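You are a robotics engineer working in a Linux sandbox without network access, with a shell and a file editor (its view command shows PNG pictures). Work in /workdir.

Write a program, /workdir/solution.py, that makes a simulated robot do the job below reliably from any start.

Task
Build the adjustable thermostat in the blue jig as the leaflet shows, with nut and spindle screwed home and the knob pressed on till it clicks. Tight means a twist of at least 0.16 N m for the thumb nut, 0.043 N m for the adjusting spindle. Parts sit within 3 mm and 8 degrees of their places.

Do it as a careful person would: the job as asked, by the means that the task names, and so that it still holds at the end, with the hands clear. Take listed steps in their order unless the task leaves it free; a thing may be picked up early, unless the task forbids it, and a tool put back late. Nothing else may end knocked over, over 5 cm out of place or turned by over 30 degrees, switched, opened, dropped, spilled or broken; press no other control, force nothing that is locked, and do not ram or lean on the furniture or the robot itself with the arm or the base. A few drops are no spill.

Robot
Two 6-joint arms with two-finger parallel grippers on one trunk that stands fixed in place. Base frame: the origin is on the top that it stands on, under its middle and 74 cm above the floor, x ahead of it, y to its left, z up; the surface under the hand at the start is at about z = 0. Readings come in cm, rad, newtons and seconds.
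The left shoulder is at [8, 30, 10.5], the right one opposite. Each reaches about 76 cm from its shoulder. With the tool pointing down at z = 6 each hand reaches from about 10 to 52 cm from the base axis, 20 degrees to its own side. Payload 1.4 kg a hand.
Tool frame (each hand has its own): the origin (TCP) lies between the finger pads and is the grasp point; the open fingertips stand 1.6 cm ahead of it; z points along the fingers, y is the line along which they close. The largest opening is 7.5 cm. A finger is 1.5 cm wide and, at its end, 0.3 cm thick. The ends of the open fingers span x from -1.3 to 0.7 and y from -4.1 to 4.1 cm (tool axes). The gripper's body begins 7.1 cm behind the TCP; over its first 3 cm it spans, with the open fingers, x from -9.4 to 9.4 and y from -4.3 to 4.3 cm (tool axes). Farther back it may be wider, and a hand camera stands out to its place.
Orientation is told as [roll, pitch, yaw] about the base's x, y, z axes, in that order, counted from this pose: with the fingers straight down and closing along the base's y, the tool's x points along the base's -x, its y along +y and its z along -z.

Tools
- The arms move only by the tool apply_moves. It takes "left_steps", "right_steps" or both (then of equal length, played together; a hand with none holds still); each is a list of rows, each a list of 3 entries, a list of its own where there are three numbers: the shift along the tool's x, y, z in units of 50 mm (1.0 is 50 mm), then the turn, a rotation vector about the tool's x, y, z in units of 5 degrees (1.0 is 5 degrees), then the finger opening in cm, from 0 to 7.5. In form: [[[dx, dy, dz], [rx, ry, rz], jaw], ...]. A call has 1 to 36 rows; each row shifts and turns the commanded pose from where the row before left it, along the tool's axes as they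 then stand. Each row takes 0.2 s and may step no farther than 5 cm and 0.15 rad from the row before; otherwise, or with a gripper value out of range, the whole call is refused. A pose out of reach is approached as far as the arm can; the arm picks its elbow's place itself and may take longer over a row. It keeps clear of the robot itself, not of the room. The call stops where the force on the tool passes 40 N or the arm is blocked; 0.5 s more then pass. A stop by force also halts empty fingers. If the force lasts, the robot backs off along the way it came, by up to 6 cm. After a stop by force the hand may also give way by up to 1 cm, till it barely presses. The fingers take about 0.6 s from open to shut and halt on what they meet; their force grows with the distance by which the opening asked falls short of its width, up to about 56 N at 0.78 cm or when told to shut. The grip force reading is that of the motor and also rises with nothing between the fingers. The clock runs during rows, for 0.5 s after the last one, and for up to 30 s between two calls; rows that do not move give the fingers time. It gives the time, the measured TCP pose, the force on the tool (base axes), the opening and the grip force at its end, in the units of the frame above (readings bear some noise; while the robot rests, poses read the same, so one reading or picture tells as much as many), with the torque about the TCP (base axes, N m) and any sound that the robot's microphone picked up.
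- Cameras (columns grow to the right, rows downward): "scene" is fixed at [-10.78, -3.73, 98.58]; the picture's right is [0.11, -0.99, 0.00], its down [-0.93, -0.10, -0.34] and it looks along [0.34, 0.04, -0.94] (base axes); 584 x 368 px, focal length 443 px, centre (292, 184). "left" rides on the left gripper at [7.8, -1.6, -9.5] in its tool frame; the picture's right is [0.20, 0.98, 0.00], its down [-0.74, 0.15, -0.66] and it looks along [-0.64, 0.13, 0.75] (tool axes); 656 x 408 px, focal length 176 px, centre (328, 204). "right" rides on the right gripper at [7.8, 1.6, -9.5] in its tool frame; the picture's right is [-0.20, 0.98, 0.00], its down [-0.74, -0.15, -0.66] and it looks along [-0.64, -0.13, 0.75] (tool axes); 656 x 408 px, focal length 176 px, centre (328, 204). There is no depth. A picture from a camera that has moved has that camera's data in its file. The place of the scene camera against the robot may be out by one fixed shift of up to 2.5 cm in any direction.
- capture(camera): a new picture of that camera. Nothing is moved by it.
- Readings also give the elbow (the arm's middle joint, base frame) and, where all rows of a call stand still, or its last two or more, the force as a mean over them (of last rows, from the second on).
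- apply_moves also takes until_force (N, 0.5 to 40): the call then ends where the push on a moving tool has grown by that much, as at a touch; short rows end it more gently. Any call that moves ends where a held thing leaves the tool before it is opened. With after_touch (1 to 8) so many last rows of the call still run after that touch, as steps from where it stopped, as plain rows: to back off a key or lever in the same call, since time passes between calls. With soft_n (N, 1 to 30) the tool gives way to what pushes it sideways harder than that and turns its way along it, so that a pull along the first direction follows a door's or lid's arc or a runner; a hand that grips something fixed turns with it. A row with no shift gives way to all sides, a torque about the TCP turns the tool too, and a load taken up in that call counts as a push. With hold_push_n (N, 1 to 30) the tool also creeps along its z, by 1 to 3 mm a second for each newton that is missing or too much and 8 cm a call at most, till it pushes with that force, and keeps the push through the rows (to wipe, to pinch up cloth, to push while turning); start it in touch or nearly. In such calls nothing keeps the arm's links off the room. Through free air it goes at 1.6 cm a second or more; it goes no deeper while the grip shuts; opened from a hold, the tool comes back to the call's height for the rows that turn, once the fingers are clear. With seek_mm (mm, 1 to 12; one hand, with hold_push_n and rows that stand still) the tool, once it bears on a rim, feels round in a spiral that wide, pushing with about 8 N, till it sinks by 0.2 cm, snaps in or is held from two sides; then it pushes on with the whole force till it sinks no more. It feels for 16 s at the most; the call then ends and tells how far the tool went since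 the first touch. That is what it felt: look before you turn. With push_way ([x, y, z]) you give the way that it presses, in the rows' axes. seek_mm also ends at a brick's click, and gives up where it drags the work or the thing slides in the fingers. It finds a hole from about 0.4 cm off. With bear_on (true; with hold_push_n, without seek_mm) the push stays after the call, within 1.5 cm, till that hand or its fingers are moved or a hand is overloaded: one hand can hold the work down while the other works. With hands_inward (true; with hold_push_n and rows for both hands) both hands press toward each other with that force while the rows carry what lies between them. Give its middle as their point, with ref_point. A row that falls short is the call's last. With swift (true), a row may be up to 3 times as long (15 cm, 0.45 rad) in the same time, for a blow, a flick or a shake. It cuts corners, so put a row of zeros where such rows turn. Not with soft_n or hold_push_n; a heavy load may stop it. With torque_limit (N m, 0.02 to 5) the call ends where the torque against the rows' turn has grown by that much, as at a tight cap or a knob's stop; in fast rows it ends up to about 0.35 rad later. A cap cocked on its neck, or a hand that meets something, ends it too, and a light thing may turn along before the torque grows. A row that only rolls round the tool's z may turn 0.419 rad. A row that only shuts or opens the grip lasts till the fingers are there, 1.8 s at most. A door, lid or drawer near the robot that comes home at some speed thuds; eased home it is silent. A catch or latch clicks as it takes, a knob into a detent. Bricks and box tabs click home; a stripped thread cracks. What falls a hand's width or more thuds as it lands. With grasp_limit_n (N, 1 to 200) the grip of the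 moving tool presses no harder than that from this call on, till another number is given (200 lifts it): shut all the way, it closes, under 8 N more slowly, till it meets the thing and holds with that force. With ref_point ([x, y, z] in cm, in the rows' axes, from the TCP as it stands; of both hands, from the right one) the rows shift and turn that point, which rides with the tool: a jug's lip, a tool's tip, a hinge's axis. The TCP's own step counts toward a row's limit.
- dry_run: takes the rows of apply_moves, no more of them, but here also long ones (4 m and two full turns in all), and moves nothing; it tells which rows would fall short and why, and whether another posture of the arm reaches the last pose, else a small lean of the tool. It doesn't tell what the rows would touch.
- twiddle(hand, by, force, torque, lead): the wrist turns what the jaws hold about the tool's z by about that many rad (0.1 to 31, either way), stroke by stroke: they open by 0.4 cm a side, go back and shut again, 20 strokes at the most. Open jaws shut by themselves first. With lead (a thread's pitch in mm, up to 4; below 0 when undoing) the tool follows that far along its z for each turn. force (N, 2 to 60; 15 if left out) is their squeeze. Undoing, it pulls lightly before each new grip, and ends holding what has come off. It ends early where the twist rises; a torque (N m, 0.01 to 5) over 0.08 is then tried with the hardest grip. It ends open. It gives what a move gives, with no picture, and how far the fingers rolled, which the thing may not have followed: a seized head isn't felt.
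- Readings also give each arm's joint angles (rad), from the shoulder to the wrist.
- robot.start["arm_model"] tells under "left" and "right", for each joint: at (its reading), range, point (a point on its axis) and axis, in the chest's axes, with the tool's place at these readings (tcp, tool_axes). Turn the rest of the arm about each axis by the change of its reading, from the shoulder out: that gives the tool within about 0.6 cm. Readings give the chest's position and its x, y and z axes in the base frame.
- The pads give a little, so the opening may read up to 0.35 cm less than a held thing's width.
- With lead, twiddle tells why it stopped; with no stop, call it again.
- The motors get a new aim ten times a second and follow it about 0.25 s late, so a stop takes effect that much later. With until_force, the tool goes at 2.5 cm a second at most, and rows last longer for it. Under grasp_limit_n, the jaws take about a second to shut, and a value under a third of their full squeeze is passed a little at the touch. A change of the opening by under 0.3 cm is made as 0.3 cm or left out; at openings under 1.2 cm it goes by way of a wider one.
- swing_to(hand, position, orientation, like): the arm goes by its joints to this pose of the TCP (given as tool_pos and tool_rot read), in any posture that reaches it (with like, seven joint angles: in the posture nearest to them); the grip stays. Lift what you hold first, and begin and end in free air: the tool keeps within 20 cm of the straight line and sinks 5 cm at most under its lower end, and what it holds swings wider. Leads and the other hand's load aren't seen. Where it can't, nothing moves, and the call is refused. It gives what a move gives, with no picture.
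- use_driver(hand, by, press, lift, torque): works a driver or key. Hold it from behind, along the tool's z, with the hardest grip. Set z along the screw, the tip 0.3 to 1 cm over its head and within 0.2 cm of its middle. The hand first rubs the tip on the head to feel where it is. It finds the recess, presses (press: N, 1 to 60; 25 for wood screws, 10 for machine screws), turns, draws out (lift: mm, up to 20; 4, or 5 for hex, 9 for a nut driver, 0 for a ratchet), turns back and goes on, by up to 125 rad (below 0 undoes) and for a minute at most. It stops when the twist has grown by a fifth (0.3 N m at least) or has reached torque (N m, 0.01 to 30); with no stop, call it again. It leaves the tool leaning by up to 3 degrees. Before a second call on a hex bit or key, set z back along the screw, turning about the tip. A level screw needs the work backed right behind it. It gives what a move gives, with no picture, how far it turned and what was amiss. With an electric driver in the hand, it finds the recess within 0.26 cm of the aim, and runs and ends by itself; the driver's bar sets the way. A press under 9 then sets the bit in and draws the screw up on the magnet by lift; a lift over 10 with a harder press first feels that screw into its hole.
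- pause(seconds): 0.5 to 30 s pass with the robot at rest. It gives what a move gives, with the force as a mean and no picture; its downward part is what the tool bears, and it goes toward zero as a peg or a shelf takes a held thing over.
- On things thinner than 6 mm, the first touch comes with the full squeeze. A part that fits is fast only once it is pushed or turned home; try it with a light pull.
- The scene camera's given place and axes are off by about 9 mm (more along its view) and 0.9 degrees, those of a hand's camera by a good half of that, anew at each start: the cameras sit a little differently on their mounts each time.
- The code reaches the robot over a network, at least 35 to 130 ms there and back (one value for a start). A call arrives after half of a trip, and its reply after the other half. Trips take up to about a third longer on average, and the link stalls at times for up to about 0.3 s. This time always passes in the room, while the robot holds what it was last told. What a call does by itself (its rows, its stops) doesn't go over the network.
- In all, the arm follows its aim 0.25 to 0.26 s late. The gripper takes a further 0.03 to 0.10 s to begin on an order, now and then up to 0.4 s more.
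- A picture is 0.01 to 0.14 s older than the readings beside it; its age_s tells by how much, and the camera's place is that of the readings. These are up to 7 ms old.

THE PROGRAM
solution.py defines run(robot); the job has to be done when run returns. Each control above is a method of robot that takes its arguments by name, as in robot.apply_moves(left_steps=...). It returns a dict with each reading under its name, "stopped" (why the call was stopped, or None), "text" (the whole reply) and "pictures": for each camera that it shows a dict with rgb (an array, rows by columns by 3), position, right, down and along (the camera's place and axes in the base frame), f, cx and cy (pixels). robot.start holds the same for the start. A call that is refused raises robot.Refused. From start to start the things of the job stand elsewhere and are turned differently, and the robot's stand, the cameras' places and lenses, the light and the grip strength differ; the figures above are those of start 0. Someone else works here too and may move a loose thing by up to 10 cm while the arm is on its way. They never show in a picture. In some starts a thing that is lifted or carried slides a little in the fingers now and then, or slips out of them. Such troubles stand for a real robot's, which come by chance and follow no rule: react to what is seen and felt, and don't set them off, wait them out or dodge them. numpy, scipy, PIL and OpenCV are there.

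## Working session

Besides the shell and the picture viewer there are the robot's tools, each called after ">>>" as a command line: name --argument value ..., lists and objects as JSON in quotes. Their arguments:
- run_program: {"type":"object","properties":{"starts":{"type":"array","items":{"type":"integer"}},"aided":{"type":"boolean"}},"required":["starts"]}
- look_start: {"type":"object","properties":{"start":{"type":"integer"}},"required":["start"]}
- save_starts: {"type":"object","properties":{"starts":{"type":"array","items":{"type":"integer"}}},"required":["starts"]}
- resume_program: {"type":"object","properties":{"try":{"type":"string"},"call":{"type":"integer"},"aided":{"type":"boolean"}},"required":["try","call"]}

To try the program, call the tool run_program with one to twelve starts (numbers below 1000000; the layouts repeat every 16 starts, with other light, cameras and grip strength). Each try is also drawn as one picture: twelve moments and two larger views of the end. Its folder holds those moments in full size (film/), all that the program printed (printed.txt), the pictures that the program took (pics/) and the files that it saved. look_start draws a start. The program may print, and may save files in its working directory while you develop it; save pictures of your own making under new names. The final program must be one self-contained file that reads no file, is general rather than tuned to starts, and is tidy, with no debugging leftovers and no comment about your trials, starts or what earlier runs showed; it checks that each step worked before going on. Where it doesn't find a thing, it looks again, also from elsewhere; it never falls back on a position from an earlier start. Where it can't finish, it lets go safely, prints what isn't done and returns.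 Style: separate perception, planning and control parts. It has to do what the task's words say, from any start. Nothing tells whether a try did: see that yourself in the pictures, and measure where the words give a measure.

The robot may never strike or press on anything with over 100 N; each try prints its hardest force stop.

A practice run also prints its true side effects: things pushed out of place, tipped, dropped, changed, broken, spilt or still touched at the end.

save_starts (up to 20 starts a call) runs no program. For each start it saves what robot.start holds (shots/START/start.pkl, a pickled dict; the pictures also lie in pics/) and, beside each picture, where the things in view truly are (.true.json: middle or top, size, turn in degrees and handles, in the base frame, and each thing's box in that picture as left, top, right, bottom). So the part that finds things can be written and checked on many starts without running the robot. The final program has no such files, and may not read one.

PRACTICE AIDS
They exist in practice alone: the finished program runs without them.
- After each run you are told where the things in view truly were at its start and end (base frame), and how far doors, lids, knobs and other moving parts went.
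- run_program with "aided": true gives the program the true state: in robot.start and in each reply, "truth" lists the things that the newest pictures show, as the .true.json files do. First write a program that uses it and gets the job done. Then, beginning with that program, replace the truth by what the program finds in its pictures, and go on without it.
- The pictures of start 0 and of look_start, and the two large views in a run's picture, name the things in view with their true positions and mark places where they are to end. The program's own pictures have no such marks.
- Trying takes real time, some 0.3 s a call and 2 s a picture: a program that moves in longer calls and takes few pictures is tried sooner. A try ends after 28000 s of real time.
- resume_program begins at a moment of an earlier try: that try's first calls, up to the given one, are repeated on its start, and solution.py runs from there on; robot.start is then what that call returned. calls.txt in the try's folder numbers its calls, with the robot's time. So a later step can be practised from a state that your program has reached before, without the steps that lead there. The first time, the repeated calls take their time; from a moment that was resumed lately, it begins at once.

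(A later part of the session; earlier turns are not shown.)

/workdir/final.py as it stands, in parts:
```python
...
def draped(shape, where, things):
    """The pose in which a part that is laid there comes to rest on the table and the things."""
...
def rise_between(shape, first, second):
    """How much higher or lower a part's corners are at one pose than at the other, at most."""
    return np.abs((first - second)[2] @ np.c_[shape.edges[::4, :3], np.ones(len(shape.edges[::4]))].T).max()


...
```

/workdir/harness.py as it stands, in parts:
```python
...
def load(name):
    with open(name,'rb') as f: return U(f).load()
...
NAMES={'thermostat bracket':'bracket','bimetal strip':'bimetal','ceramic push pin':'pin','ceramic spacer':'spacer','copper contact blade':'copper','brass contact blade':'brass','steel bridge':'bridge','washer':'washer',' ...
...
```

```bash
cd /workdir && cat > t68.py <<'E'
from harness import *
import glob
for f in sorted(glob.glob('runs/039_*/ck_0.pkl')+glob.glob('runs/04[23]_*/ck_0.pkl')):
    job,calls,truth=load(f); s=f[5:16]
    for p in job.scene.parts:
        if p.name in PLATES:
            t=next(t for t in truth.values() if NAMES.get(t['name'])==p.name)
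            d=draped(p.shape,p.world,list(job.scene.fixtures.values()))
            a=lambda w:f'{w[2,3]:.2f} {np.degrees(w[2,1]):2.0f} {np.degrees(w[2,0]):2.0f}'
            s+=f" | {p.name[:3]} {a(p.world)} > {a(d)} ({rise_between(p.shape,d,p.world):.2f}) T{t['tilt']:.0f}"
    print(s)
E
./py t68.py; awk '/PICKED pin/{p=1} /DONE pin/{if(p){print; exit}} p' runs/043_start71/log.txt | grep -v "route\|objection" | sed 's/ sig .*//' | cut -c1-190 | tail -22 | head -14
```

```text
039_start49 | bri 1.44 -1  0 > 1.38  0 -0 (0.08) T0 | bim 1.57  1 -0 > 1.38  0 -0 (0.21) T0 | cop 1.53 -0  0 > 1.38  0 -0 (0.16) T0 | bra 1.45  1  0 > 1.38  0 -0 (0.10) T0
039_start50 | bri 1.39 -1 -0 > 1.38 -0 -0 (0.04) T0 | bim 1.54  1 -0 > 1.38 -0 -0 (0.18) T0 | cop 1.51  3  0 > 1.38 -0 -0 (0.19) T0 | bra 1.47  2 -0 > 1.38 -0 -0 (0.13) T0
039_start51 | bri 1.43 -0 -0 > 1.38  0  0 (0.05) T0 | bim 1.47  3 -1 > 1.38  0  0 (0.14) T0 | cop 1.55  0 -0 > 1.38  0  0 (0.18) T0 | bra 1.53  1 -0 > 1.41  0  5 (0.38) T0
039_start52 | bri 1.51 -0 -0 > 1.38  0  0 (0.14) T0 | bim 1.54  1 -0 > 1.38  0  0 (0.18) T0 | cop 1.48  1 -0 > 1.38  0  0 (0.11) T0 | bra 1.48 -1 -0 > 1.38  0  0 (0.13) T0
039_start53 | bri 1.51 -1 -0 > 1.38 -0 -0 (0.15) T0 | bim 1.47 -1  0 > 1.38 -0 -0 (0.11) T0 | cop 1.50  0  0 > 1.38 -0 -0 (0.13) T0 | bra 1.51  2  0 > 1.38 -0 -0 (0.17) T0
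039_start54 | bri 1.41 -1  0 > 1.38  0  0 (0.06) T0 | bim 1.49  3  0 > 1.38  0  0 (0.17) T0 | cop 1.45  3  0 > 1.38  0  0 (0.13) T0 | bra 1.47 -0 -0 > 1.38  0  0 (0.09) T0
039_start55 | bri 1.45 -1 -0 > 1.38  0  0 (0.09) T0 | bim 1.55  1  1 > 1.38  0  0 (0.23) T0 | cop 1.51  2 -0 > 1.38  0  0 (0.16) T0 | bra 1.53 -1  1 > 1.38  0  0 (0.20) T0
039_start56 | bim 1.42 -1  0 > 1.38 -0  0 (0.06) T0 | cop 1.41  0  0 > 1.38 -0  0 (0.04) T0 | bra 1.52  1 -1 > 1.38 -0  0 (0.18) T0 | bri 1.38 -0  0 > 1.38 -0  0 (0.01) T0
039_start57 | bri 1.44 -1  0 > 1.38  0  0 (0.12) T0 | bim 1.47 -0 -0 > 1.38  0  0 (0.09) T0 | cop 1.48  1  0 > 1.38  0  0 (0.12) T0 | bra 1.43  0 -0 > 1.38  0  0 (0.06) T0
039_start58 | bri 1.39  1 -0 > 1.38  0  0 (0.05) T0 | bim 1.58  3  0 > 1.38  0  0 (0.25) T0 | cop 1.51  5 -0 > 1.38  0  0 (0.21) T0 | bra 1.49  7 -1 > 1.38  0  0 (0.23) T0
039_start59 | bri 1.45  0  0 > 1.38 -0  0 (0.10) T0 | bim 1.49  2  0 > 1.38 -0  0 (0.15) T0 | cop 1.44  1  0 > 1.38 -0  0 (0.09) T0 | bra 1.41 -1  0 > 1.38 -0  0 (0.04) T0
039_start60 | bri 1.49  0 -0 > 1.38 -0 -0 (0.12) T0 | bim 1.97  5 -17 > 1.89  1 -18 (0.14) T18 | cop 1.49  3 -0 > 1.38 -0 -0 (0.16) T0 | bra 1.49  2 -0 > 1.38 -0 -0 (0.14) T0
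042_start62 | bri 1.44  1  0 > 1.38 -0  0 (0.10) T0 | bim 1.44 -0 -0 > 1.38 -0  0 (0.07) T0 | cop 1.41 -0 -0 > 1.38 -0  0 (0.04) T0 | bra 1.40 -0  0 > 1.38 -0  0 (0.03) T0
042_start64 | bri 1.46 -1  0 > 1.93 -21 -7 (0.91) T0 | bim 1.44  3  0 > 1.38  0 -0 (0.10) T0 | cop 1.44  1 -0 > 1.38  0 -0 (0.09) T0 | bra 1.47  1  0 > 1.38  0 -0 (0.11) T0
042_start69 | bri 1.50  2  1 > 1.38 -0 -0 (0.22) T0 | bim 1.46  0 -0 > 1.38 -0 -0 (0.09) T0 | cop 1.41  0 -0 > 1.38 -0 -0 (0.05) T0 | bra 1.63  4  0 > 1.38 -0 -0 (0.31) T0
042_start71 | bri 1.51  0 -0 > 1.38 -0 -0 (0.14) T0 | bim 1.65  0  2 > 1.38 -0 -0 (0.44) T0 | cop 1.48  4 -1 > 1.38 -0 -0 (0.17) T0 | bra 1.53  4 -0 > 1.38 -0 -0 (0.21) T0
043_start69 | bim 1.54  4  0 > 1.38  0  0 (0.23) T0 | cop 1.51  2 -0 > 1.38  0  0 (0.17) T0 | bra 1.48  4 -0 > 1.38  0  0 (0.17) T0 | bri 1.46  0 -0 > 1.38  0  0 (0.09) T0
043_start71 | bim 1.59  1  1 > 1.38  0 -0 (0.32) T0 | cop 1.55  5 -0 > 1.38  0 -0 (0.25) T0 | bra 1.53  2  0 > 1.38  0 -0 (0.19) T0 | bri 1.44 -0 -0 > 1.38  0 -0 (0.07) T0
[1066 563s]   look64 pin=0.72/25 jig=0.94/600 HELD[-9 -5 0|2/2 y0] l[-0.0 0.1 -0.1|-0 -0 -0] r[-0.8 0.2 0.3|1 -2 -1] part [-0.0 0.0 0.0|0 -0 0]
[1070 567s]   settle True 4 [-0.5 0.6 0.6|-23 -19 -12] -> [-0.1 -0.1 -0.0|-24 -18 -30]
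[1072 569s]   look65 pin=0.80/25 jig=0.93/603 HELD[-9 -4 0|2/2 y0] l[-0.0 0.0 -0.0|0 -0 -0] r[-0.2 -0.6 -0.4|2 -1 2] part [-0.0 0.0 -0.0|-0 0 0]
[1075 572s]   settle True 3 [0.4 0.4 -0.3|-22 -19 -28] -> [0.2 0.1 -0.6|-25 -19 -22]
[1077 573s]   look66 pin=0.80/25 jig=0.92/603 HELD[-9 -5 -0|2/2 y0] l[0.1 -0.1 -0.0|0 0 -1] r[0.2 0.0 0.0|1 -0 1] part [-0.0 -0.0 -0.0|-0 0 0]
[1081 578s]   settle False 4 [0.3 -0.1 -5.1|-24 -20 -21] -> [-0.2 0.7 -1.6|-27 -21 -11]
[1083 579s]   look67 pin=0.79/19 jig=0.94/594 HELD[-8 -5 0|2/2 y0] l[-0.2 -0.0 0.0|1 -1 1] r[0.0 0.2 -0.1|2 1 -2] part [-0.0 0.0 -0.0|-1 0 0]
[1083 579s] MOVED bimetal [ 22.5   1.2   2.8 -90.    0. ] -> [ 22.5   1.1   2.8 -90.    6. ]
[1087 584s]   settle True 4 [-0.3 0.2 -4.2|-27 -19 -14] -> [0.0 0.6 0.7|-34 -24 -12]
[1089 585s]   look68 pin=0.50/6 jig=0.95/590 HELD[-9 -4 0|3/2 y0] l[-0.0 0.0 -0.1|0 -0 -0] r[-0.3 0.3 -0.1|1 -1 0] part [-0.0 0.0 -0.0|-1 -0 0]
[1089 585s] MOVED bimetal [ 22.5   1.1   2.8 -90.    6. ] -> [ 22.6   1.3   2.8 -88.    2. ]
[1089 585s] LOWER pin True -0.06
[1091 587s]   settle True 1 [0.1 -0.0 -3.5|-0 -0 -0] -> [0.2 -0.3 -1.5|1 5 -1]
[1092 588s]   settle True 1 [0.4 -0.3 -6.0|1 5 -1] -> [-0.5 -0.2 -0.1|2 18 7]
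```

```bash
cd /workdir && ls && wc -l src/*.py
```

```text
__pycache__
am.py
am_left.pkl
am_right.pkl
ba.pkl
ba.py
ba0.py
ba1.py
bav.py
build.py
cams0.pkl
crops.py
dev.py
e1.py
e2.py
e3.py
e4.py
e5.py
e_tmp.py
ed.py
fb.pkl
fb.py
final.py
fingH.pkl
harness.py
lint.py
low.sh
mont.py
o1.txt
o2.txt
old
pics
pm.py
py
rep.sh
runs
shots
sol_drop.py
sol_full.py
sol_noscrew.py
sol_pinch.py
sol_res.py
sol_right.py
solution.py
src
start0
t1.py
t10.py
t11.py
t12.py
t13.py
t14.py
t15.py
t16.py
t17.py
t18.py
t19.py
t2.py
t20.py
t21.py
t22.py
t23.py
t24.py
t25.py
t26.py
t27.py
t28.py
t3.py
t30.py
t31.py
t32.py
t33.pkl
t33.py
t34.py
t35.py
t4.py
t40.py
t41.py
t42.py
t43.py
t44.py
t45.py
t46.py
t47.py
t48.py
t49.py
t5.py
t50.py
t51.py
t52.py
t53.py
t54.py
t55.py
t56.py
t57.py
t58.py
t6.py
t60.py
t61.py
t62.py
t63.py
t64.py
t65.py
t66.py
t67.py
t68.py
t7.py
t8.py
t9.pkl
t9.py
v
vw.py
   301 src/a_geometry.py
   101 src/b_models.py
   433 src/c_fit.py
   351 src/d_find.py
    79 src/e_kinematics.py
   295 src/f_arm.py
   183 src/g_scene.py
   370 src/h_plan.py
   640 src/i_job.py
  2753 total
## 040 = resume 58 OK; 041 = unaided final 61-72 (wind 2-of-last-4, viewpoints in front only)
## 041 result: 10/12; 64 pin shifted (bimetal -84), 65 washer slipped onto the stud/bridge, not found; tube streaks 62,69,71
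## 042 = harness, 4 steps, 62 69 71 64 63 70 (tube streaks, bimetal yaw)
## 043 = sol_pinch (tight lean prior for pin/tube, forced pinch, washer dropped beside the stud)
```

```bash
cd /workdir && cat src/i_job.py
```

```text
from h_plan import *
# =============================================================================
# Planning: the job, step by step
# =============================================================================

# Each part goes over or into the mouth of a guide.  Heights count from the bracket's foot: that of the
# part's seat, that at which it is let go, and that at which it is clear of everything.
Step = collections.namedtuple("Step", "name guide mouth seat release clear")
STUD, SLEEVE, SHAFT = (STUD_X, 0, STUD_TOP), (0, 0, 2.08), (0, 0, 4.68)
STEPS = (Step("bracket", "jig", (0, 0, 2.19), 0.0, 0.0, 0.3),
         Step("bimetal", "bracket", STUD, 0.5, 0.95, 4.2),
         Step("pin", "bimetal", (CUP_X, 0, CUP_TOP), 0.67, 0.72, 2.8),
         Step("tube", "bracket", STUD, 0.64, 1.4, 4.2),
         Step("spacer", "tube", SLEEVE, 0.62, 1.5, 4.2),
         Step("copper", "tube", SLEEVE, 1.24, 1.68, 4.2),
         Step("spacer", "tube", SLEEVE, 1.36, 1.85, 4.2),
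         Step("brass", "tube", SLEEVE, 1.98, 2.35, 4.2),
         Step("spacer", "tube", SLEEVE, 2.1, 2.28, 4.2),
         Step("bridge", "bracket", STUD, 2.76, 2.9, 4.2),
         Step("washer", "bracket", STUD, 2.94, 3.4, 4.2),
         Step("nut", "bracket", STUD, 3.58, 3.7, 4.2),
         Step("spindle", "bridge", (BUSH_X, 0, BUSH_TOP), 3.0, 3.05, 4.3),
         Step("ring", "spindle", SHAFT, 5.47, 6.05, 7.2),
         Step("knob", "spindle", SHAFT, 5.87, 6.7, 7.2))
YAW_AIM = {"bracket": 0.007, "bridge": 0.012, "bimetal": 0.012, "copper": 0.016, "brass": 0.016, "tube": 0.025}
TILT_AIM = {"tube": 0.025}      # along its guide, if not 0.045
SEEN_SEATED = {"washer": 0.43, "knob": 0.5}      # the share of its edges that shows a part on its seat, if not 0.62
IN_PLACE = np.array([0.3, 0.3, 0.3, 0.14, 0.14, 0.14])
OFF_SEAT = np.array([0.2, 0.2, 0.4, 0.2, 0.2, 0.15])      # how a part may hang on its guide
# Where a part that does not go on is aimed beside the mouth: x and y, and a turn in units of its yaw aim.
ASIDE = np.array([(-0.07, 0, 0), (0, 0, 1.5), (0.07, 0, 0), (0, 0, -1.5), (0, -0.06, 0), (0, 0.06, 0), (-0.12, 0, 0),
                  (0.12, 0, 0)])

# A thread's pitch, the height of its part when home, that of the fingertips over the part's foot, the grip,
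# and the twist in N m to be read.  The grip slips before the thread can strip.
Thread = collections.namedtuple("Thread", "pitch home bite grip twist")
THREADS = {"nut": Thread(0.08, 3.1, 0.5, 40.0, 0.22), "spindle": Thread(0.1, 2.48, 2.22, 26.0, 0.08)}
HOLD_DOWN = 6.0      # keeps the bracket in its pocket against the twist

OVERVIEWS = np.array([(0.45, -0.44, 1.33, 1.39, np.pi / 2, 1.72), (0.18, -0.37, 1.89, 1.42, np.pi / 2, 0.63),
                      (0.14, -0.53, 1.92, 1.39, np.pi / 2, -1.0), (-0.5, -0.44, 1.5, 1.39, np.pi / 2, 0.0)])
# The searches for a part gone astray: how far around, the score that will do, and whether it may have fallen over.
SEARCHES = ((13.0, LIKELY + 0.1, False), (100.0, LIKELY, False), (100.0, LIKELY, True), (20.0, LIKELY - 0.1, True))
GRIP_FORCE = 20.0
ROUGH = np.array([0.12, 0.12, 0.15, 0.03, 0.03, 0.03])
GRIPPING = np.array([0.06, 0.03, 0.05, 0.015, 0.025, 0.025])


class Mishap(Setback):
    """The load has to be gripped anew."""


class Failure(Exception):
    """The job cannot be finished."""


def slack(part, shift, angle):
    """How a part may be off in the fingers; a slim one's lean gets less play, as the fingers' shadow misleads about it."""
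    return spread(shift, np.multiply(angle, (0.5, 0.3, 1) if part.name in ("pin", "tube") else 1))


class Job:
    def __init__(self, robot):
        self.scene = Scene(robot)
        self.rig, self.belief, self.planner = self.scene.rig, self.scene.belief, Planner(self.scene)
        self.stack, self.seats, self.last_seen, self.fallen = [], {}, {}, set()
        self.source, self.asides, self.twists = None, ASIDE, collections.defaultdict(list)

    # ---- getting about ----

    def go(self, arm, posture):
        for margin in ROUTE_MARGIN * np.array([1.0, 1.0, 0.6, 0.3]):
            route = self.planner.route(arm, posture, margin=margin)
            with contextlib.suppress(Balk):
                if route:
                    return arm.glide(route)
                way_out = self.planner.way_out(arm)
                if way_out is not None:
                    arm.glide([way_out], pace=1.5)
        raise Setback(f"there is no clear way for the {arm.side} arm")

    def park(self, *arms):
        for arm in sorted(arms, key=lambda arm: -arm.hand.place[2]):
            if np.abs(arm.q - PARKED).max() > 0.1:
                self.go(arm, PARKED)

    def go_over(self, arm, hand, heights):
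        """Takes the hand to the first of these heights over the pose that is in easy reach."""
        postures, margins = arm.posture(np.array([raised(hand, height) for height in heights]))
        self.go(arm, postures[np.argmax(np.minimum(margins, 0.06))])

    def go_and_see(self, arm, sights, distances, elevations, **wishes):
        """Takes the arm's camera to where it sees these points, if it can."""
        for _ in range(2):
            route = self.planner.viewpoint(arm, sights, distances, elevations, **wishes)
            with contextlib.suppress(Balk):
                if route:
                    arm.glide(route)
                    return True
        return False

    def rise(self, arm, height):
        """Lifts the hand straight up, at first in fine steps."""
        start = arm.hand.world
        for lift in (0.35, 0.8):
            arm.settle(arm.hand, raised(start, lift), np.array([0.06, 0.06, 0.2, 0.03, 0.03, 0.03]), 2)
        postures, margins = arm.posture(np.array([raised(start, lift) for lift in np.linspace(0.8, height, 6)]))
        arm.glide([arm.q + postures[max(0, (margins > 0.04).sum() - 1)] - postures[0]], pace=1.0)

    def servo(self, arm, frame, goal, tolerance, watchers, tries=4):
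        """Moves and looks in turn till the frame is seen to be at the goal."""
        for _ in range(tries):
            arm.settle(frame, goal(), tolerance)
            self.scene.look(*watchers)
            if (np.abs(miss_of(frame, goal())) < 1.4 * tolerance).all():
                return True
        return False

    # ---- getting to know the table ----

    def calibrate(self, arm):
        """Measures the camera's mount with the fingers held up against the wall."""
        arm.relax()
        arm.glide([arm.q - 0.35 * SHOULDER, PARKED])
        for roll in (0.0, 0.5, -0.5):
            arm.glide([PARKED + roll * WRIST_ROLL])
            fitted = 0
            for gap in (MAX_GAP, 4.0, 1.3):
                arm.open(gap)
                fitted += self.scene.fit_fingers(arm)
            if fitted > 1:
                return
        raise Setback(f"the {arm.side} camera does not show its fingers")

    def set_up(self):
        for arm in self.rig.arms:
            self.calibrate(arm)
        views = []
        for swing, least_match in ((0.0, 0.8), (-0.2, 0.72), (0.15, 0.64), (-0.1, 0.56)):
            for arm in self.rig.arms:
                for posture in OVERVIEWS:
                    arm.glide([posture + swing * BASE_YAW])
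                    views.append(self.scene.keep_view(arm))
                arm.glide([PARKED])
            if self.scene.find_scenery(views, least_match):
                return
        raise Setback("the jig, the board and the rack are not to be seen")

    def open_table(self):
        """The cells in which a part may lie within reach."""
        feet = [arm.foot for arm in self.rig.arms]
        in_reach = np.any([around(foot.place, 54.0) for foot in feet], axis=0)
        standing = footprint([*feet, self.scene.trunk]) | grown(footprint(self.scene.leaflets), 1.5)
        return in_reach & (CELLS[..., 0] > -3) & (CELLS[..., 0] < FAR_EDGE) & ~standing

    def survey(self, area, sharpness, distances, elevations):
        """Takes stills till they show the area with so many pixels to the cm, as far as the arms get."""
        stills, points, lacking = [], at_level(CELLS, 1.0), area.copy()
        (left, right), across, few = self.rig.arms, CELLS[..., 1], min(10 / CELL ** 2, 0.2 * area.sum())
        for arm, share in ((left, across > -4), (right, across < 12), (left, across > -12)):
            while (lacking & share).any():
                crowd = cv2.GaussianBlur(np.float32(lacking & share), (0, 0), 5 / CELL) * (lacking & share)
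                middle = CELLS[np.unravel_index(crowd.argmax(), crowd.shape)]
                sights = points[lacking & around(middle, 12.0)]
                if len(sights) <= few:
                    break
                share = share & ~around(middle, 6.0)
                self.park(self.rig.other(arm))
                if self.go_and_see(arm, sights[::len(sights) // 40 + 1], distances, elevations):
                    stills.append(self.scene.still(arm))
                    lacking &= stills[-1].sample(points)[1] < sharpness
        return stills

    def find_parts(self, names, area, least_score, fallen=False):
        """Looks for these parts in the area, and more closely where it is in doubt."""
        self.park(*self.rig.arms)
        known = self.scene.to_strangers
        self.scene.to_strangers = known * ~area
        try:
            stills = self.survey(area, 6.0, (18, 27), (0.9, 1.4))
        finally:
            self.scene.to_strangers = known
        visits = np.zeros(area.shape)
        for tries_left in range(5, -1, -1):
            results = [(name, *self.scene.identify(stills, name, area, least_score, fallen))
                       for name in sorted(names, key=BY_SIZE.index)]
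            if not self.stack and len(names) > 1:
                self.scene.note_strangers(stills)
            names, unsure = [], []
            for name, part, doubts in results:
                spots = [around(carry(where, SHAPES[name].middle), 2.0) for where in doubts]
                spots = [spot for spot in spots if visits[spot].sum() < 1.2 * spot.sum()]
                names, unsure = names + [name] * bool(spots), unsure + [part] * bool(spots)
                for spot in spots if tries_left else ():
                    stills += self.survey(spot, 8.0, (13, 18), (0.75, 1.15))
                    visits += spot
            for part in filter(None, unsure):
                self.scene.parts.remove(part)
                self.last_seen.setdefault(part.name, part.middle)

    def take_stock(self):
        area = self.open_table() & around(self.scene.fixtures["jig"].place - (0, 8, 0), 40.0)
        self.find_parts([step.name for step in STEPS], area, LIKELY)

    def loose(self, name):
        return next((part for part in self.scene.parts if part.name == name and part not in self.stack), None)

    def lose(self, part, fallen=True):
        """Notes that the part is no longer where it was believed to be, and whether it may have fallen over."""
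        self.scene.parts.remove(part)
        self.last_seen[part.name] = part.middle
        if fallen:
            self.fallen.add(part.name)

    def search(self, name, radius, least_score):
        """Looks for a part that has gone astray around the place where it was last."""
        count, middle = len(self.scene.parts), self.last_seen.get(name, self.foot[:3, 3])
        self.find_parts([name], self.open_table() & around(middle, radius), least_score, name in self.fallen)
        return self.scene.parts[-1] if len(self.scene.parts) > count else None

    def locate(self, name):
        """The loose part of this name, searched for farther and farther if need be."""
        for radius, least_score, fallen in SEARCHES:
            if fallen:
                self.fallen.add(name)
            part = self.loose(name) or self.search(name, radius, least_score)
            if part:
                return part
        raise Failure(f"the {name} is nowhere to be seen")

    # ---- places in the thermostat ----

    def guide(self, step):
        return next(thing for thing in (self.scene.fixtures["jig"], *self.stack) if thing.name == step.guide)

    @property
    def foot(self):
        """The pose of the bracket, or of its place in the jig."""
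        return self.stack[0].world if self.stack else self.scene.fixtures["jig"].world @ pose(JIG_FLOOR * UP)

    def mouth(self, step):
        """Where the guide's mouth is, in the bracket's axes."""
        return carry(inverse(self.foot) @ self.guide(step).world, step.mouth)

    def on_guide(self, step, height):
        """The pose of the step's part at this height."""
        return self.foot @ pose((*self.mouth(step)[:2], height))

    def in_jig(self, part):
        return inverse(self.scene.fixtures["jig"].world) @ part.world

    def note_seat(self, part):
        """Notes where a fitted part is to stay: as it is, on the jig's middle line."""
        self.seats[part] = pose((0, -self.in_jig(part)[1, 3], 0)) @ self.in_jig(part)

    def height_of(self, part):
        return carry(inverse(self.foot), part.place)[2]

    # ---- handling ----

    def close_on(self, arm, hand):
        """Takes the open hand down to the pose that `hand` gives, and shuts it."""
        tip = Frame(pose(TIP * UP), arm.hand)
        for height, tolerance in ((1.6, ROUGH), (0.7, ROUGH * [1, 0.5, 1, 1, 1, 1]), (0.0, GRIPPING)):
            self.servo(arm, tip, lambda: raised(hand() @ tip.local, height), tolerance, [arm], 3)
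        arm.shut(GRIP_FORCE)

    def pick(self, part, way):
        arm = way.arm
        arm.open(way.width + SPARE_GAP)
        self.go_over(arm, part.world @ way.hold, (4.0, 3.0, 2.0))
        self.belief.widen(part, spread((0.1, 0.1, 0), 0), np.eye(3))
        if part.parent is None and self.scene.shown(self.scene.look(arm), part) < 0.45:
            self.lose(part, fallen=False)
            raise Setback(f"the {part.name} is not where it was")
        self.close_on(arm, lambda: part.world @ way.hold)
        if abs(arm.gap - way.width + 0.1) > min(0.3, 0.45 * way.width):
            self.lose(part)
            raise Setback(f"the fingers missed the {part.name}")
        self.source = None if part.parent else part.world
        self.take(arm, part, way.hold)
        self.scene.look(arm)
        self.rise(arm, 3.0 if self.source is not None else 5.0)

    def take(self, arm, part, hold):
        """Notes that the part is in the hand, which has squared it up between the pads."""
        twist = twist_between(hold, inverse(part.world) @ arm.hand.world) * [1, 0, 1, 1, 1, 0]
        part.parent, part.local, arm.load = arm.hand, inverse(hold @ pose(twist[:3], twist[3:])), part
        self.belief.reset(part, slack(part, (0.08, 0.02, 0.06), (0.03, 0.03, 0.015)), arm.hand.world[:3, :3])

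    def check_load(self, arm, watchers):
        """Measures anew how the load sits in the fingers."""
        part = arm.load
        self.belief.widen(part, slack(part, (0.03, 0.01, 0.03), (0.01, 0.015, 0.005)), arm.hand.world[:3, :3])
        fit = self.scene.look(*watchers, wary=True)
        if arm.gap < 0.12 or (fit.seen(part, faint=True) > 60 and fit.match(part, faint=True) < 0.42):
< truncated lines 297-349 >
...f.loosen(part)
            self.scene.look(*watchers)
            if self.height_of(part) > self.highest(step, height):
                return False
        return True

    def thread_on(self, arm, step, spin):
        """Brings the load over the guide and down along it; gives the arms that watch."""
        part, entry, yaw, aside = arm.load, self.mouth(step)[2], YAW_AIM.get(step.name, 0.1), np.zeros(3)

        def goal(height):
            return self.on_guide(step, height) @ pose((*aside[:2], 0), aside[2] * yaw * (step.name not in ROUND)) @ spin

        def hand_at(height):
            return goal(height) @ inverse(part.local)
        self.go_over(arm, hand_at(step.clear), (2.5, 1.8, 1.2))
        rim = carry(self.on_guide(step, entry), [(0.5 * np.cos(a), 0.5 * np.sin(a), z) for a in QUARTERS for z in (-0.3, 0.3)])
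        low = part.shape.edges[part.shape.edges[:, 2] < 0.65, :3]
        sights = np.vstack([rim, carry(goal(entry + 0.2), low[::len(low) // 12])])
        watchers = self.watch(arm, sights, [hand_at(entry + 0.2), hand_at(step.release)])
        self.scene.look(*watchers)
        rough, fine = np.array([0.07, 0.07, 0.1, 0.018, 0.018, yaw]), np.array([0.025, 0.025, 0.07, 0.035, 0.035, yaw])
        self.servo(arm, part, lambda: goal(step.clear + 0.8), rough, watchers, 1)
        self.check_load(arm, watchers)
        for height in np.arange(step.clear + 0.3, entry + 0.5, -0.9):
            self.servo(arm, part, lambda: goal(height), rough, watchers, 2)
        for _ in range(7):
            for tries in (2, 4):
                if self.servo(arm, part, lambda: goal(entry + 0.16), fine, watchers, tries):
                    break
                if self.height_of(part) > entry + 0.6:
                    raise Mishap(f"something is in the way of the {part.name}")
            if self.lower(arm, step, goal, watchers):
                return watchers
            self.servo(arm, part, lambda: goal(entry + 0.5), rough, watchers, 1)
            self.loosen(part)
            self.check_load(arm, watchers)
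            if part.name in BLADES and step.seat + arm.overreach + 0.06 > self.highest(step, step.release):
                raise Mishap(f"the {part.name} has slid too far up between the fingers")
            aside, self.asides = self.asides[0], np.roll(self.asides, -1, 0)
        raise Setback(f"the {part.name} does not go onto the {step.guide}")

    def mount(self, arm, step, spin):
        """Threads the load on, after a setback anew with the other hand looking from elsewhere."""
        for tries_left in (2, 1, 0):
            try:
                return self.thread_on(arm, step, spin)
            except Setback as setback:
                if isinstance(setback, Mishap) or arm.gap < 0.12 or not tries_left:
                    raise
                print(f"Trying again to thread the {step.name} on: {setback}.")
            self.park(self.rig.other(arm))
            if self.height_of(arm.load) < step.clear + 0.5:
                self.rise(arm, step.clear + 1.5 - self.height_of(arm.load))

    def press_home(self, arm, step, spin, watchers):
        """Pushes the load on, harder and harder; tells whether it has clicked."""
        part, sounds = arm.load, self.rig.sounds
        sounds.clear()
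        arm.shut(200.0)
        for force in [*range(4, 37, 3)] * 2:
            hand = self.on_guide(step, max(self.height_of(part), step.seat + 0.1) - 0.05) @ spin @ inverse(part.local)
            with contextlib.suppress(Setback):
                arm.push(part.place, force, arm.posture(hand)[0])
            self.loosen(part)
            self.scene.look(*watchers)
            if any("snap" in sound or "click" in sound for sound in sounds):
                arm.relax()
                return True
        arm.relax()
        return False

    def wind(self, arm, thread, commands, stride):
        """Turns the grip along the commands, till two of the last readings are well over the idle twist."""
        twists, row = self.twists[thread], 1
        while row < len(commands):
            twists.append(arm.trace(commands[row:row + stride]))
            rises, row = np.array(twists[-4:]) - np.median(twists), row + stride
            if (rises > thread.twist).sum() > 1 and rises[-1] > 0.5 * thread.twist:
                return True
            if rises[-1] > 0.5 * thread.twist:
                stride = 1
        return False

    def screw_home(self, part, step):
        thread, width = THREADS[part.name], CONTACTS[part.name][0][3]

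        def hand(lift=0.0):
            return self.on_guide(step, self.height_of(part) + thread.bite + TIP + lift) @ pose(rotation=TOOL_DOWN)
        arm, turns = self.planner.stroke(hand())
        tip, top = Frame(pose(TIP * UP), arm.hand), part.shape.box[1, 2] - thread.bite
        self.park(self.rig.other(arm))
        arm.open(width + 1.2)
        self.go_over(arm, hand() @ turns[0], top + np.array([2.0, 1.5, 1.0]))
        for lift in np.arange(top + 0.5, 0.5, -1.0):
            self.servo(arm, tip, lambda: hand(lift) @ turns[0] @ tip.local, ROUGH, [arm], 2)
        for _ in range(20):
            if self.scene.look(arm).match(part, faint=True) < 0.42:
                raise Setback(f"the {part.name} is not where it was")
            self.servo(arm, tip, lambda: hand() @ turns[0] @ tip.local, GRIPPING * [1, 1.3, 2, 1.7, 1, 4], [arm])
            to_go = self.height_of(part) - thread.home
            arm.shut(thread.grip)
            sinks = np.linspace(0, 0.6 * thread.pitch, len(turns))
            postures = arm.posture(np.array([hand(-sink) @ turned for sink, turned in zip(sinks, turns)]))[0]
            commands = arm.led(postures) + arm.yielding(postures, part.place, HOLD_DOWN)
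            tight = self.wind(arm, thread, commands, 2 if to_go < 0.16 else 4 if to_go < 0.3 else 8)
            arm.trace([arm.q - SAG])
            arm.open(width + 1.2)
            to_go = max(to_go - 0.4 * thread.pitch, -0.05)
            self.scene.rest(part, self.on_guide(step, thread.home + to_go), 0.03, 0, self.stack[0])
            self.belief.widen(part, spread((0, 0, 0.1), (0.02, 0.02, 0)))
            self.loosen(part)
            self.scene.look(arm)
            if tight and self.height_of(part) < thread.home + 0.2:
                self.rise(arm, top + 1.5)
                return True
            row = np.abs(postures[:, 5] - arm.q[5]).argmin()
            arm.trace(arm.led(arm.posture(hand(0.1) @ turns[max(row, 1)::-1])[0]))
            arm.relax()
        raise Setback(f"the {part.name} does not come tight")

    # ---- the steps ----

    def examine(self, part, seat, views, arm, least_extra):
        """Measures a part near its seat, from more sides if the views will not do; tells how well it shows."""
        enough = SEEN_SEATED.get(part.name, 0.62)
        sights = carry(seat, part.shape.edges[::len(part.shape.edges) // 20, :3])
        for extra in range(4):
            if extra:
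                sides = unit([(view.camera.place - part.middle) * [1, 1, 0] for view in views])
                with contextlib.suppress(Setback):
                    self.park(self.rig.other(arm))
                self.go_and_see(arm, sights, (8, 13), (0.3, 0.9),
                                merit=lambda towards: -((towards @ sides.T) ** 2).mean(1) - 0.5 * (towards @ sides.T).max(1))
                views = views + self.scene.frozen_views(arm)
            fit = self.scene.measure(part, seat, views)
            plain = fit.match(part, faint=True) > enough and fit.seen(part, faint=True) > (100 if part.name == "pin" else 50)
            if plain and extra >= least_extra:
                break
        lead = 15 + 0.12 * fit.seen(part, faint=True)
        return self.scene.relocate(part, views, fit, pose(part.middle), OFF_SEAT, lead).match(part, faint=True) / enough

    def is_askew(self, part, step):
        miss = twist_between(self.on_guide(step, step.seat), part.world)
        yaw = 0.0 if part.name in (*ROUND, "tube") else miss[5] / (0.055 if part.name == "bimetal" else 0.09)
        return np.abs([*miss[:3] / 0.27, tilt_of(inverse(self.foot) @ part.world) / 0.11, yaw]).max() > 1

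    def check_seat(self, part, step, watchers=None):
        """Makes sure that the part sits in its place, looking closer if it seems not to; if not, it counts as loose again."""
        watchers = watchers or sorted(self.rig.arms, key=lambda arm: -np.linalg.norm(arm.foot.place - part.place))
        for seat, least_extra in ((part.world, 0), (self.on_guide(step, step.seat), 3)):
            shown = self.examine(part, seat, self.scene.frozen_views(*watchers), watchers[-1], least_extra)
            if shown < 0.9:
                self.lose(part)
                if self.search(part.name, 13.0, LIKELY + 0.1):
                    raise Setback(f"the {part.name} has not stayed on its seat")
                if shown < 0.7:
                    raise Setback(f"the {part.name} is not to be seen on its seat")
                self.scene.parts.append(part)
            if not self.is_askew(part, step):
                self.stack.append(part)
                return self.note_seat(part)
        raise Setback(f"the {part.name} sits askew")

    def fit_part(self, step):
        """Takes the step's part to its seat, by way of the table if one grip will not do; tells whether it is there."""
        part = self.locate(step.name)
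        goal, rise = self.on_guide(step, step.release), max(step.clear, STUD_TOP) + 1.0 - step.release
        self.park(*self.rig.arms)
        way, direct = self.planner.move_for(part, goal, rise)
        if not way and part.parent and step.name != "knob":
            self.check_seat(part, step)
            return True
        if not way:
            if part.parent is None:
                self.lose(part, fallen=False)
            raise Setback(f"no grip takes the {part.name} to its seat")
        arm, spin = way.arm, inverse(goal) @ way.goal
        self.pick(part, way)
        if not direct:
            self.set_down(arm, way.goal)
            return False
        watchers = self.mount(arm, step, spin)
        loose = step.name == "knob" and not self.press_home(arm, step, spin, watchers)
        bearer = self.guide(step) if step.name in ("bracket", "pin") else self.stack[0]
        self.let_go(arm, self.on_guide(step, step.seat) @ spin, 0.04, bearer)
        with contextlib.suppress(Setback):
            self.rise(arm, rise + 0.5)
        if loose:
            raise Setback("the knob does not click")
        self.check_seat(part, step, watchers)
        return True

    def straighten(self, strip, step):
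        """Swings the strip about the stud into line by shutting the fingers on its cup."""
        self.park(*self.rig.arms)
        way = self.planner.pinch(strip, self.on_guide(step, step.seat))
        if not way:
            raise Setback("there is no room for the hand")
        way.arm.open(2.6)
        self.go_over(way.arm, way.goal @ way.hold, (4.5, 3.5))
        self.scene.look(way.arm)
        self.close_on(way.arm, lambda: self.on_guide(step, step.seat) @ way.hold)
        way.arm.open(2.2)
        self.scene.rest(strip, self.on_guide(step, step.seat), 0.03, 0.025, strip.parent)
        self.rise(way.arm, 4.5)

    def check_pin(self):
        """Makes sure that the pin still stands in its cup, or sets it in anew; tells how far out of line it is."""
        pin, step = next(part for part in self.stack if part.name == "pin"), STEPS[2]
        self.stack.remove(pin)
        try:
            self.check_seat(pin, step)
        except Setback as setback:
            print(f"Setting the pin in anew: {setback}.")
            self.carry_out(step)
        return abs(carry(inverse(self.foot), self.stack[-1].middle)[1])

    def keep_pin(self):
        """Sees to it that the bimetal, which swings at the least touch, holds the pin in line."""
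        for allowed in (0.16, 0.21, 0.26, np.inf):
            if self.check_pin() < allowed:
                return
            try:
                self.straighten(self.stack[1], STEPS[1])
            except Setback as setback:
                print(f"The bimetal was not straightened: {setback}.")
                self.free_hands()

    def free_hands(self):
        """Puts back what a hand still holds, and lifts the hands clear of the work."""
        for arm in self.rig.arms:
            with contextlib.suppress(Setback):
                if arm.load and arm.gap > 0.12:
                    self.rise(arm, 4.5)
                    self.park(self.rig.other(arm))
                    spot = next(self.planner.free_spots(arm.load, np.eye(4), arm.load.place))
                    self.set_down(arm, pose((*spot[:2, 3], 0), yaw_of(arm.load.world)) if self.source is None else self.source)
            if arm.load:
                self.lose(arm.load)
                arm.load = None
            with contextlib.suppress(Setback):
                if not arm.jaw:
                    arm.open(arm.gap + 0.7)
                if arm.hand.place[2] < 12:
                    self.rise(arm, 4.5)

    def persist(self, what, action):
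        """Repeats an action till it works, freeing the hands after each setback."""
        self.planner.whim, self.asides = 0.0, ASIDE
        for _ in range(12):
            try:
                if action():
                    return
            except Setback as setback:
                print(f"Trying again to {what}: {setback}.")
                self.planner.whim += 0.15
                self.free_hands()
        raise Failure(f"it was not possible to {what}")

    def carry_out(self, step):
        if step.name == "brass":      # the last moment at which the cup and the pin can be got at
            self.keep_pin()
        self.persist(f"fit the {step.name}", lambda: self.fit_part(step))
        if step.name in THREADS:
            self.persist(f"screw the {step.name} home", lambda: self.screw_home(self.stack[-1], step))
            self.note_seat(self.stack[-1])

    def shifted(self):
        """The names of the parts that have been seen to leave their seats since they were fitted."""
        return [part.name for part in self.stack if (np.abs(twist_between(self.seats[part], self.in_jig(part))) > IN_PLACE).any()]

    def withdraw(self):
        self.free_hands()
        for arm in self.rig.arms * 2:
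            with contextlib.suppress(Setback):
                self.park(arm)


def run(robot):
    job, steps = Job(robot), list(STEPS)
    try:
        job.set_up()
        job.take_stock()
        while steps:
            job.carry_out(steps[0])
            steps.pop(0)
        shifted = ", ".join(job.shifted())
        print(f"All parts are fitted, but not in place any more: {shifted}." if shifted else "The thermostat is built.")
    except (Setback, Failure) as reason:
        print(f"Stopped, as {reason}. Not done: {', '.join(step.name for step in steps)}.")
    job.withdraw()
```

```bash
cd /workdir && sed -n 295,352p src/i_job.py
```

```text
        fit = self.scene.look(*watchers, wary=True)
        if arm.gap < 0.12 or (fit.seen(part, faint=True) > 60 and fit.match(part, faint=True) < 0.42):
            raise Mishap(f"the {part.name} is not in the fingers as it was")

    def set_down(self, arm, goal):
        """Lays the load down at this pose, from which it may topple."""
        part = arm.load
        self.go_over(arm, goal @ inverse(part.local), (3.0, 2.0))
        with contextlib.suppress(Mishap):
            self.check_load(arm, [arm])
        for height in (1.2, 0.5, 0.05):
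            self.servo(arm, part, lambda: raised(goal, height), np.array([0.05, 0.05, 0.07, 0.04, 0.04, 0.08]), [arm], 2)
        props = [thing for thing in self.scene.things if thing is not part]
        topples = rise_between(part.shape, goal, draped(part.shape, goal, props)) > 0.12
        self.let_go(arm, raised(part.world, goal[2, 3] - part.place[2]), 0.15, spare=2.5 if topples else 0.7)
        if topples:
            self.lose(part)
        self.rise(arm, 3.0 + part.shape.box[1, 2] / 2)
        self.scene.look(arm)

    def let_go(self, arm, where, doubt, parent=None, spare=0.7):
        arm.open(arm.gap + spare)
        self.scene.rest(arm.load, where, doubt, doubt, parent)
        self.belief.widen(arm.load, spread((0, 0, 0.05), (0.02, 0.02, 0)))
        arm.load = None

    def watch(self, arm, sights, hands):
        """Brings the other hand's camera to where it sees these points from the side, while the arm works."""
        other, along = self.rig.other(arm), unit((arm.camera.place - sights.mean(0)) * [1, 1, 0])
        for distances in ((10, 22), (20, 32)):
            if self.go_and_see(other, sights, distances, (0.12, 0.9), company=hands,
                               merit=lambda towards: -0.8 * (towards @ along) ** 2 - 0.4 * towards[:, 2]):
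                return [arm, other]
        return [arm]

    def loosen(self, part):
        """Allows for what a touch may have shifted."""
        self.belief.widen(part, slack(part, 0.02, 0.01))
        for thing in self.stack:
            play = 0.03 if thing.name == "tube" else 0.02 if thing is self.stack[-1] else 0.005
            self.belief.widen(thing, spread((0.015, 0.015, 0.004), (0.006, 0.004, play * (thing.name not in ROUND))))

    def highest(self, step, height):
        """How high a part that is aimed at this height may stop and still count as being on its guide."""
        return np.clip(self.mouth(step)[2] - 0.3, height + 0.17, height + 0.4)

    def lower(self, arm, step, goal, watchers):
        """Takes the load from just over the guide's mouth down to where it is let go; tells whether it got there."""
        part, entry = arm.load, self.mouth(step)[2]
        rest = entry - 0.3 - step.release
        for height in np.linspace(entry - 0.3, step.release, int(rest / 0.9 + 1.8)) if rest > 0.15 else [step.release]:
            sideways, tilt = (0.035, 0.045) if height > entry - 0.5 else (0.06, TILT_AIM.get(part.name, 0.045))
            tolerance = np.array([sideways, sideways, 0.07, tilt, tilt, 1.3 * YAW_AIM.get(part.name, 0.1)])
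            arm.settle(part, goal(height), tolerance, 4)
            self.loosen(part)
            self.scene.look(*watchers)
            if self.height_of(part) > self.highest(step, height):
                return False
```

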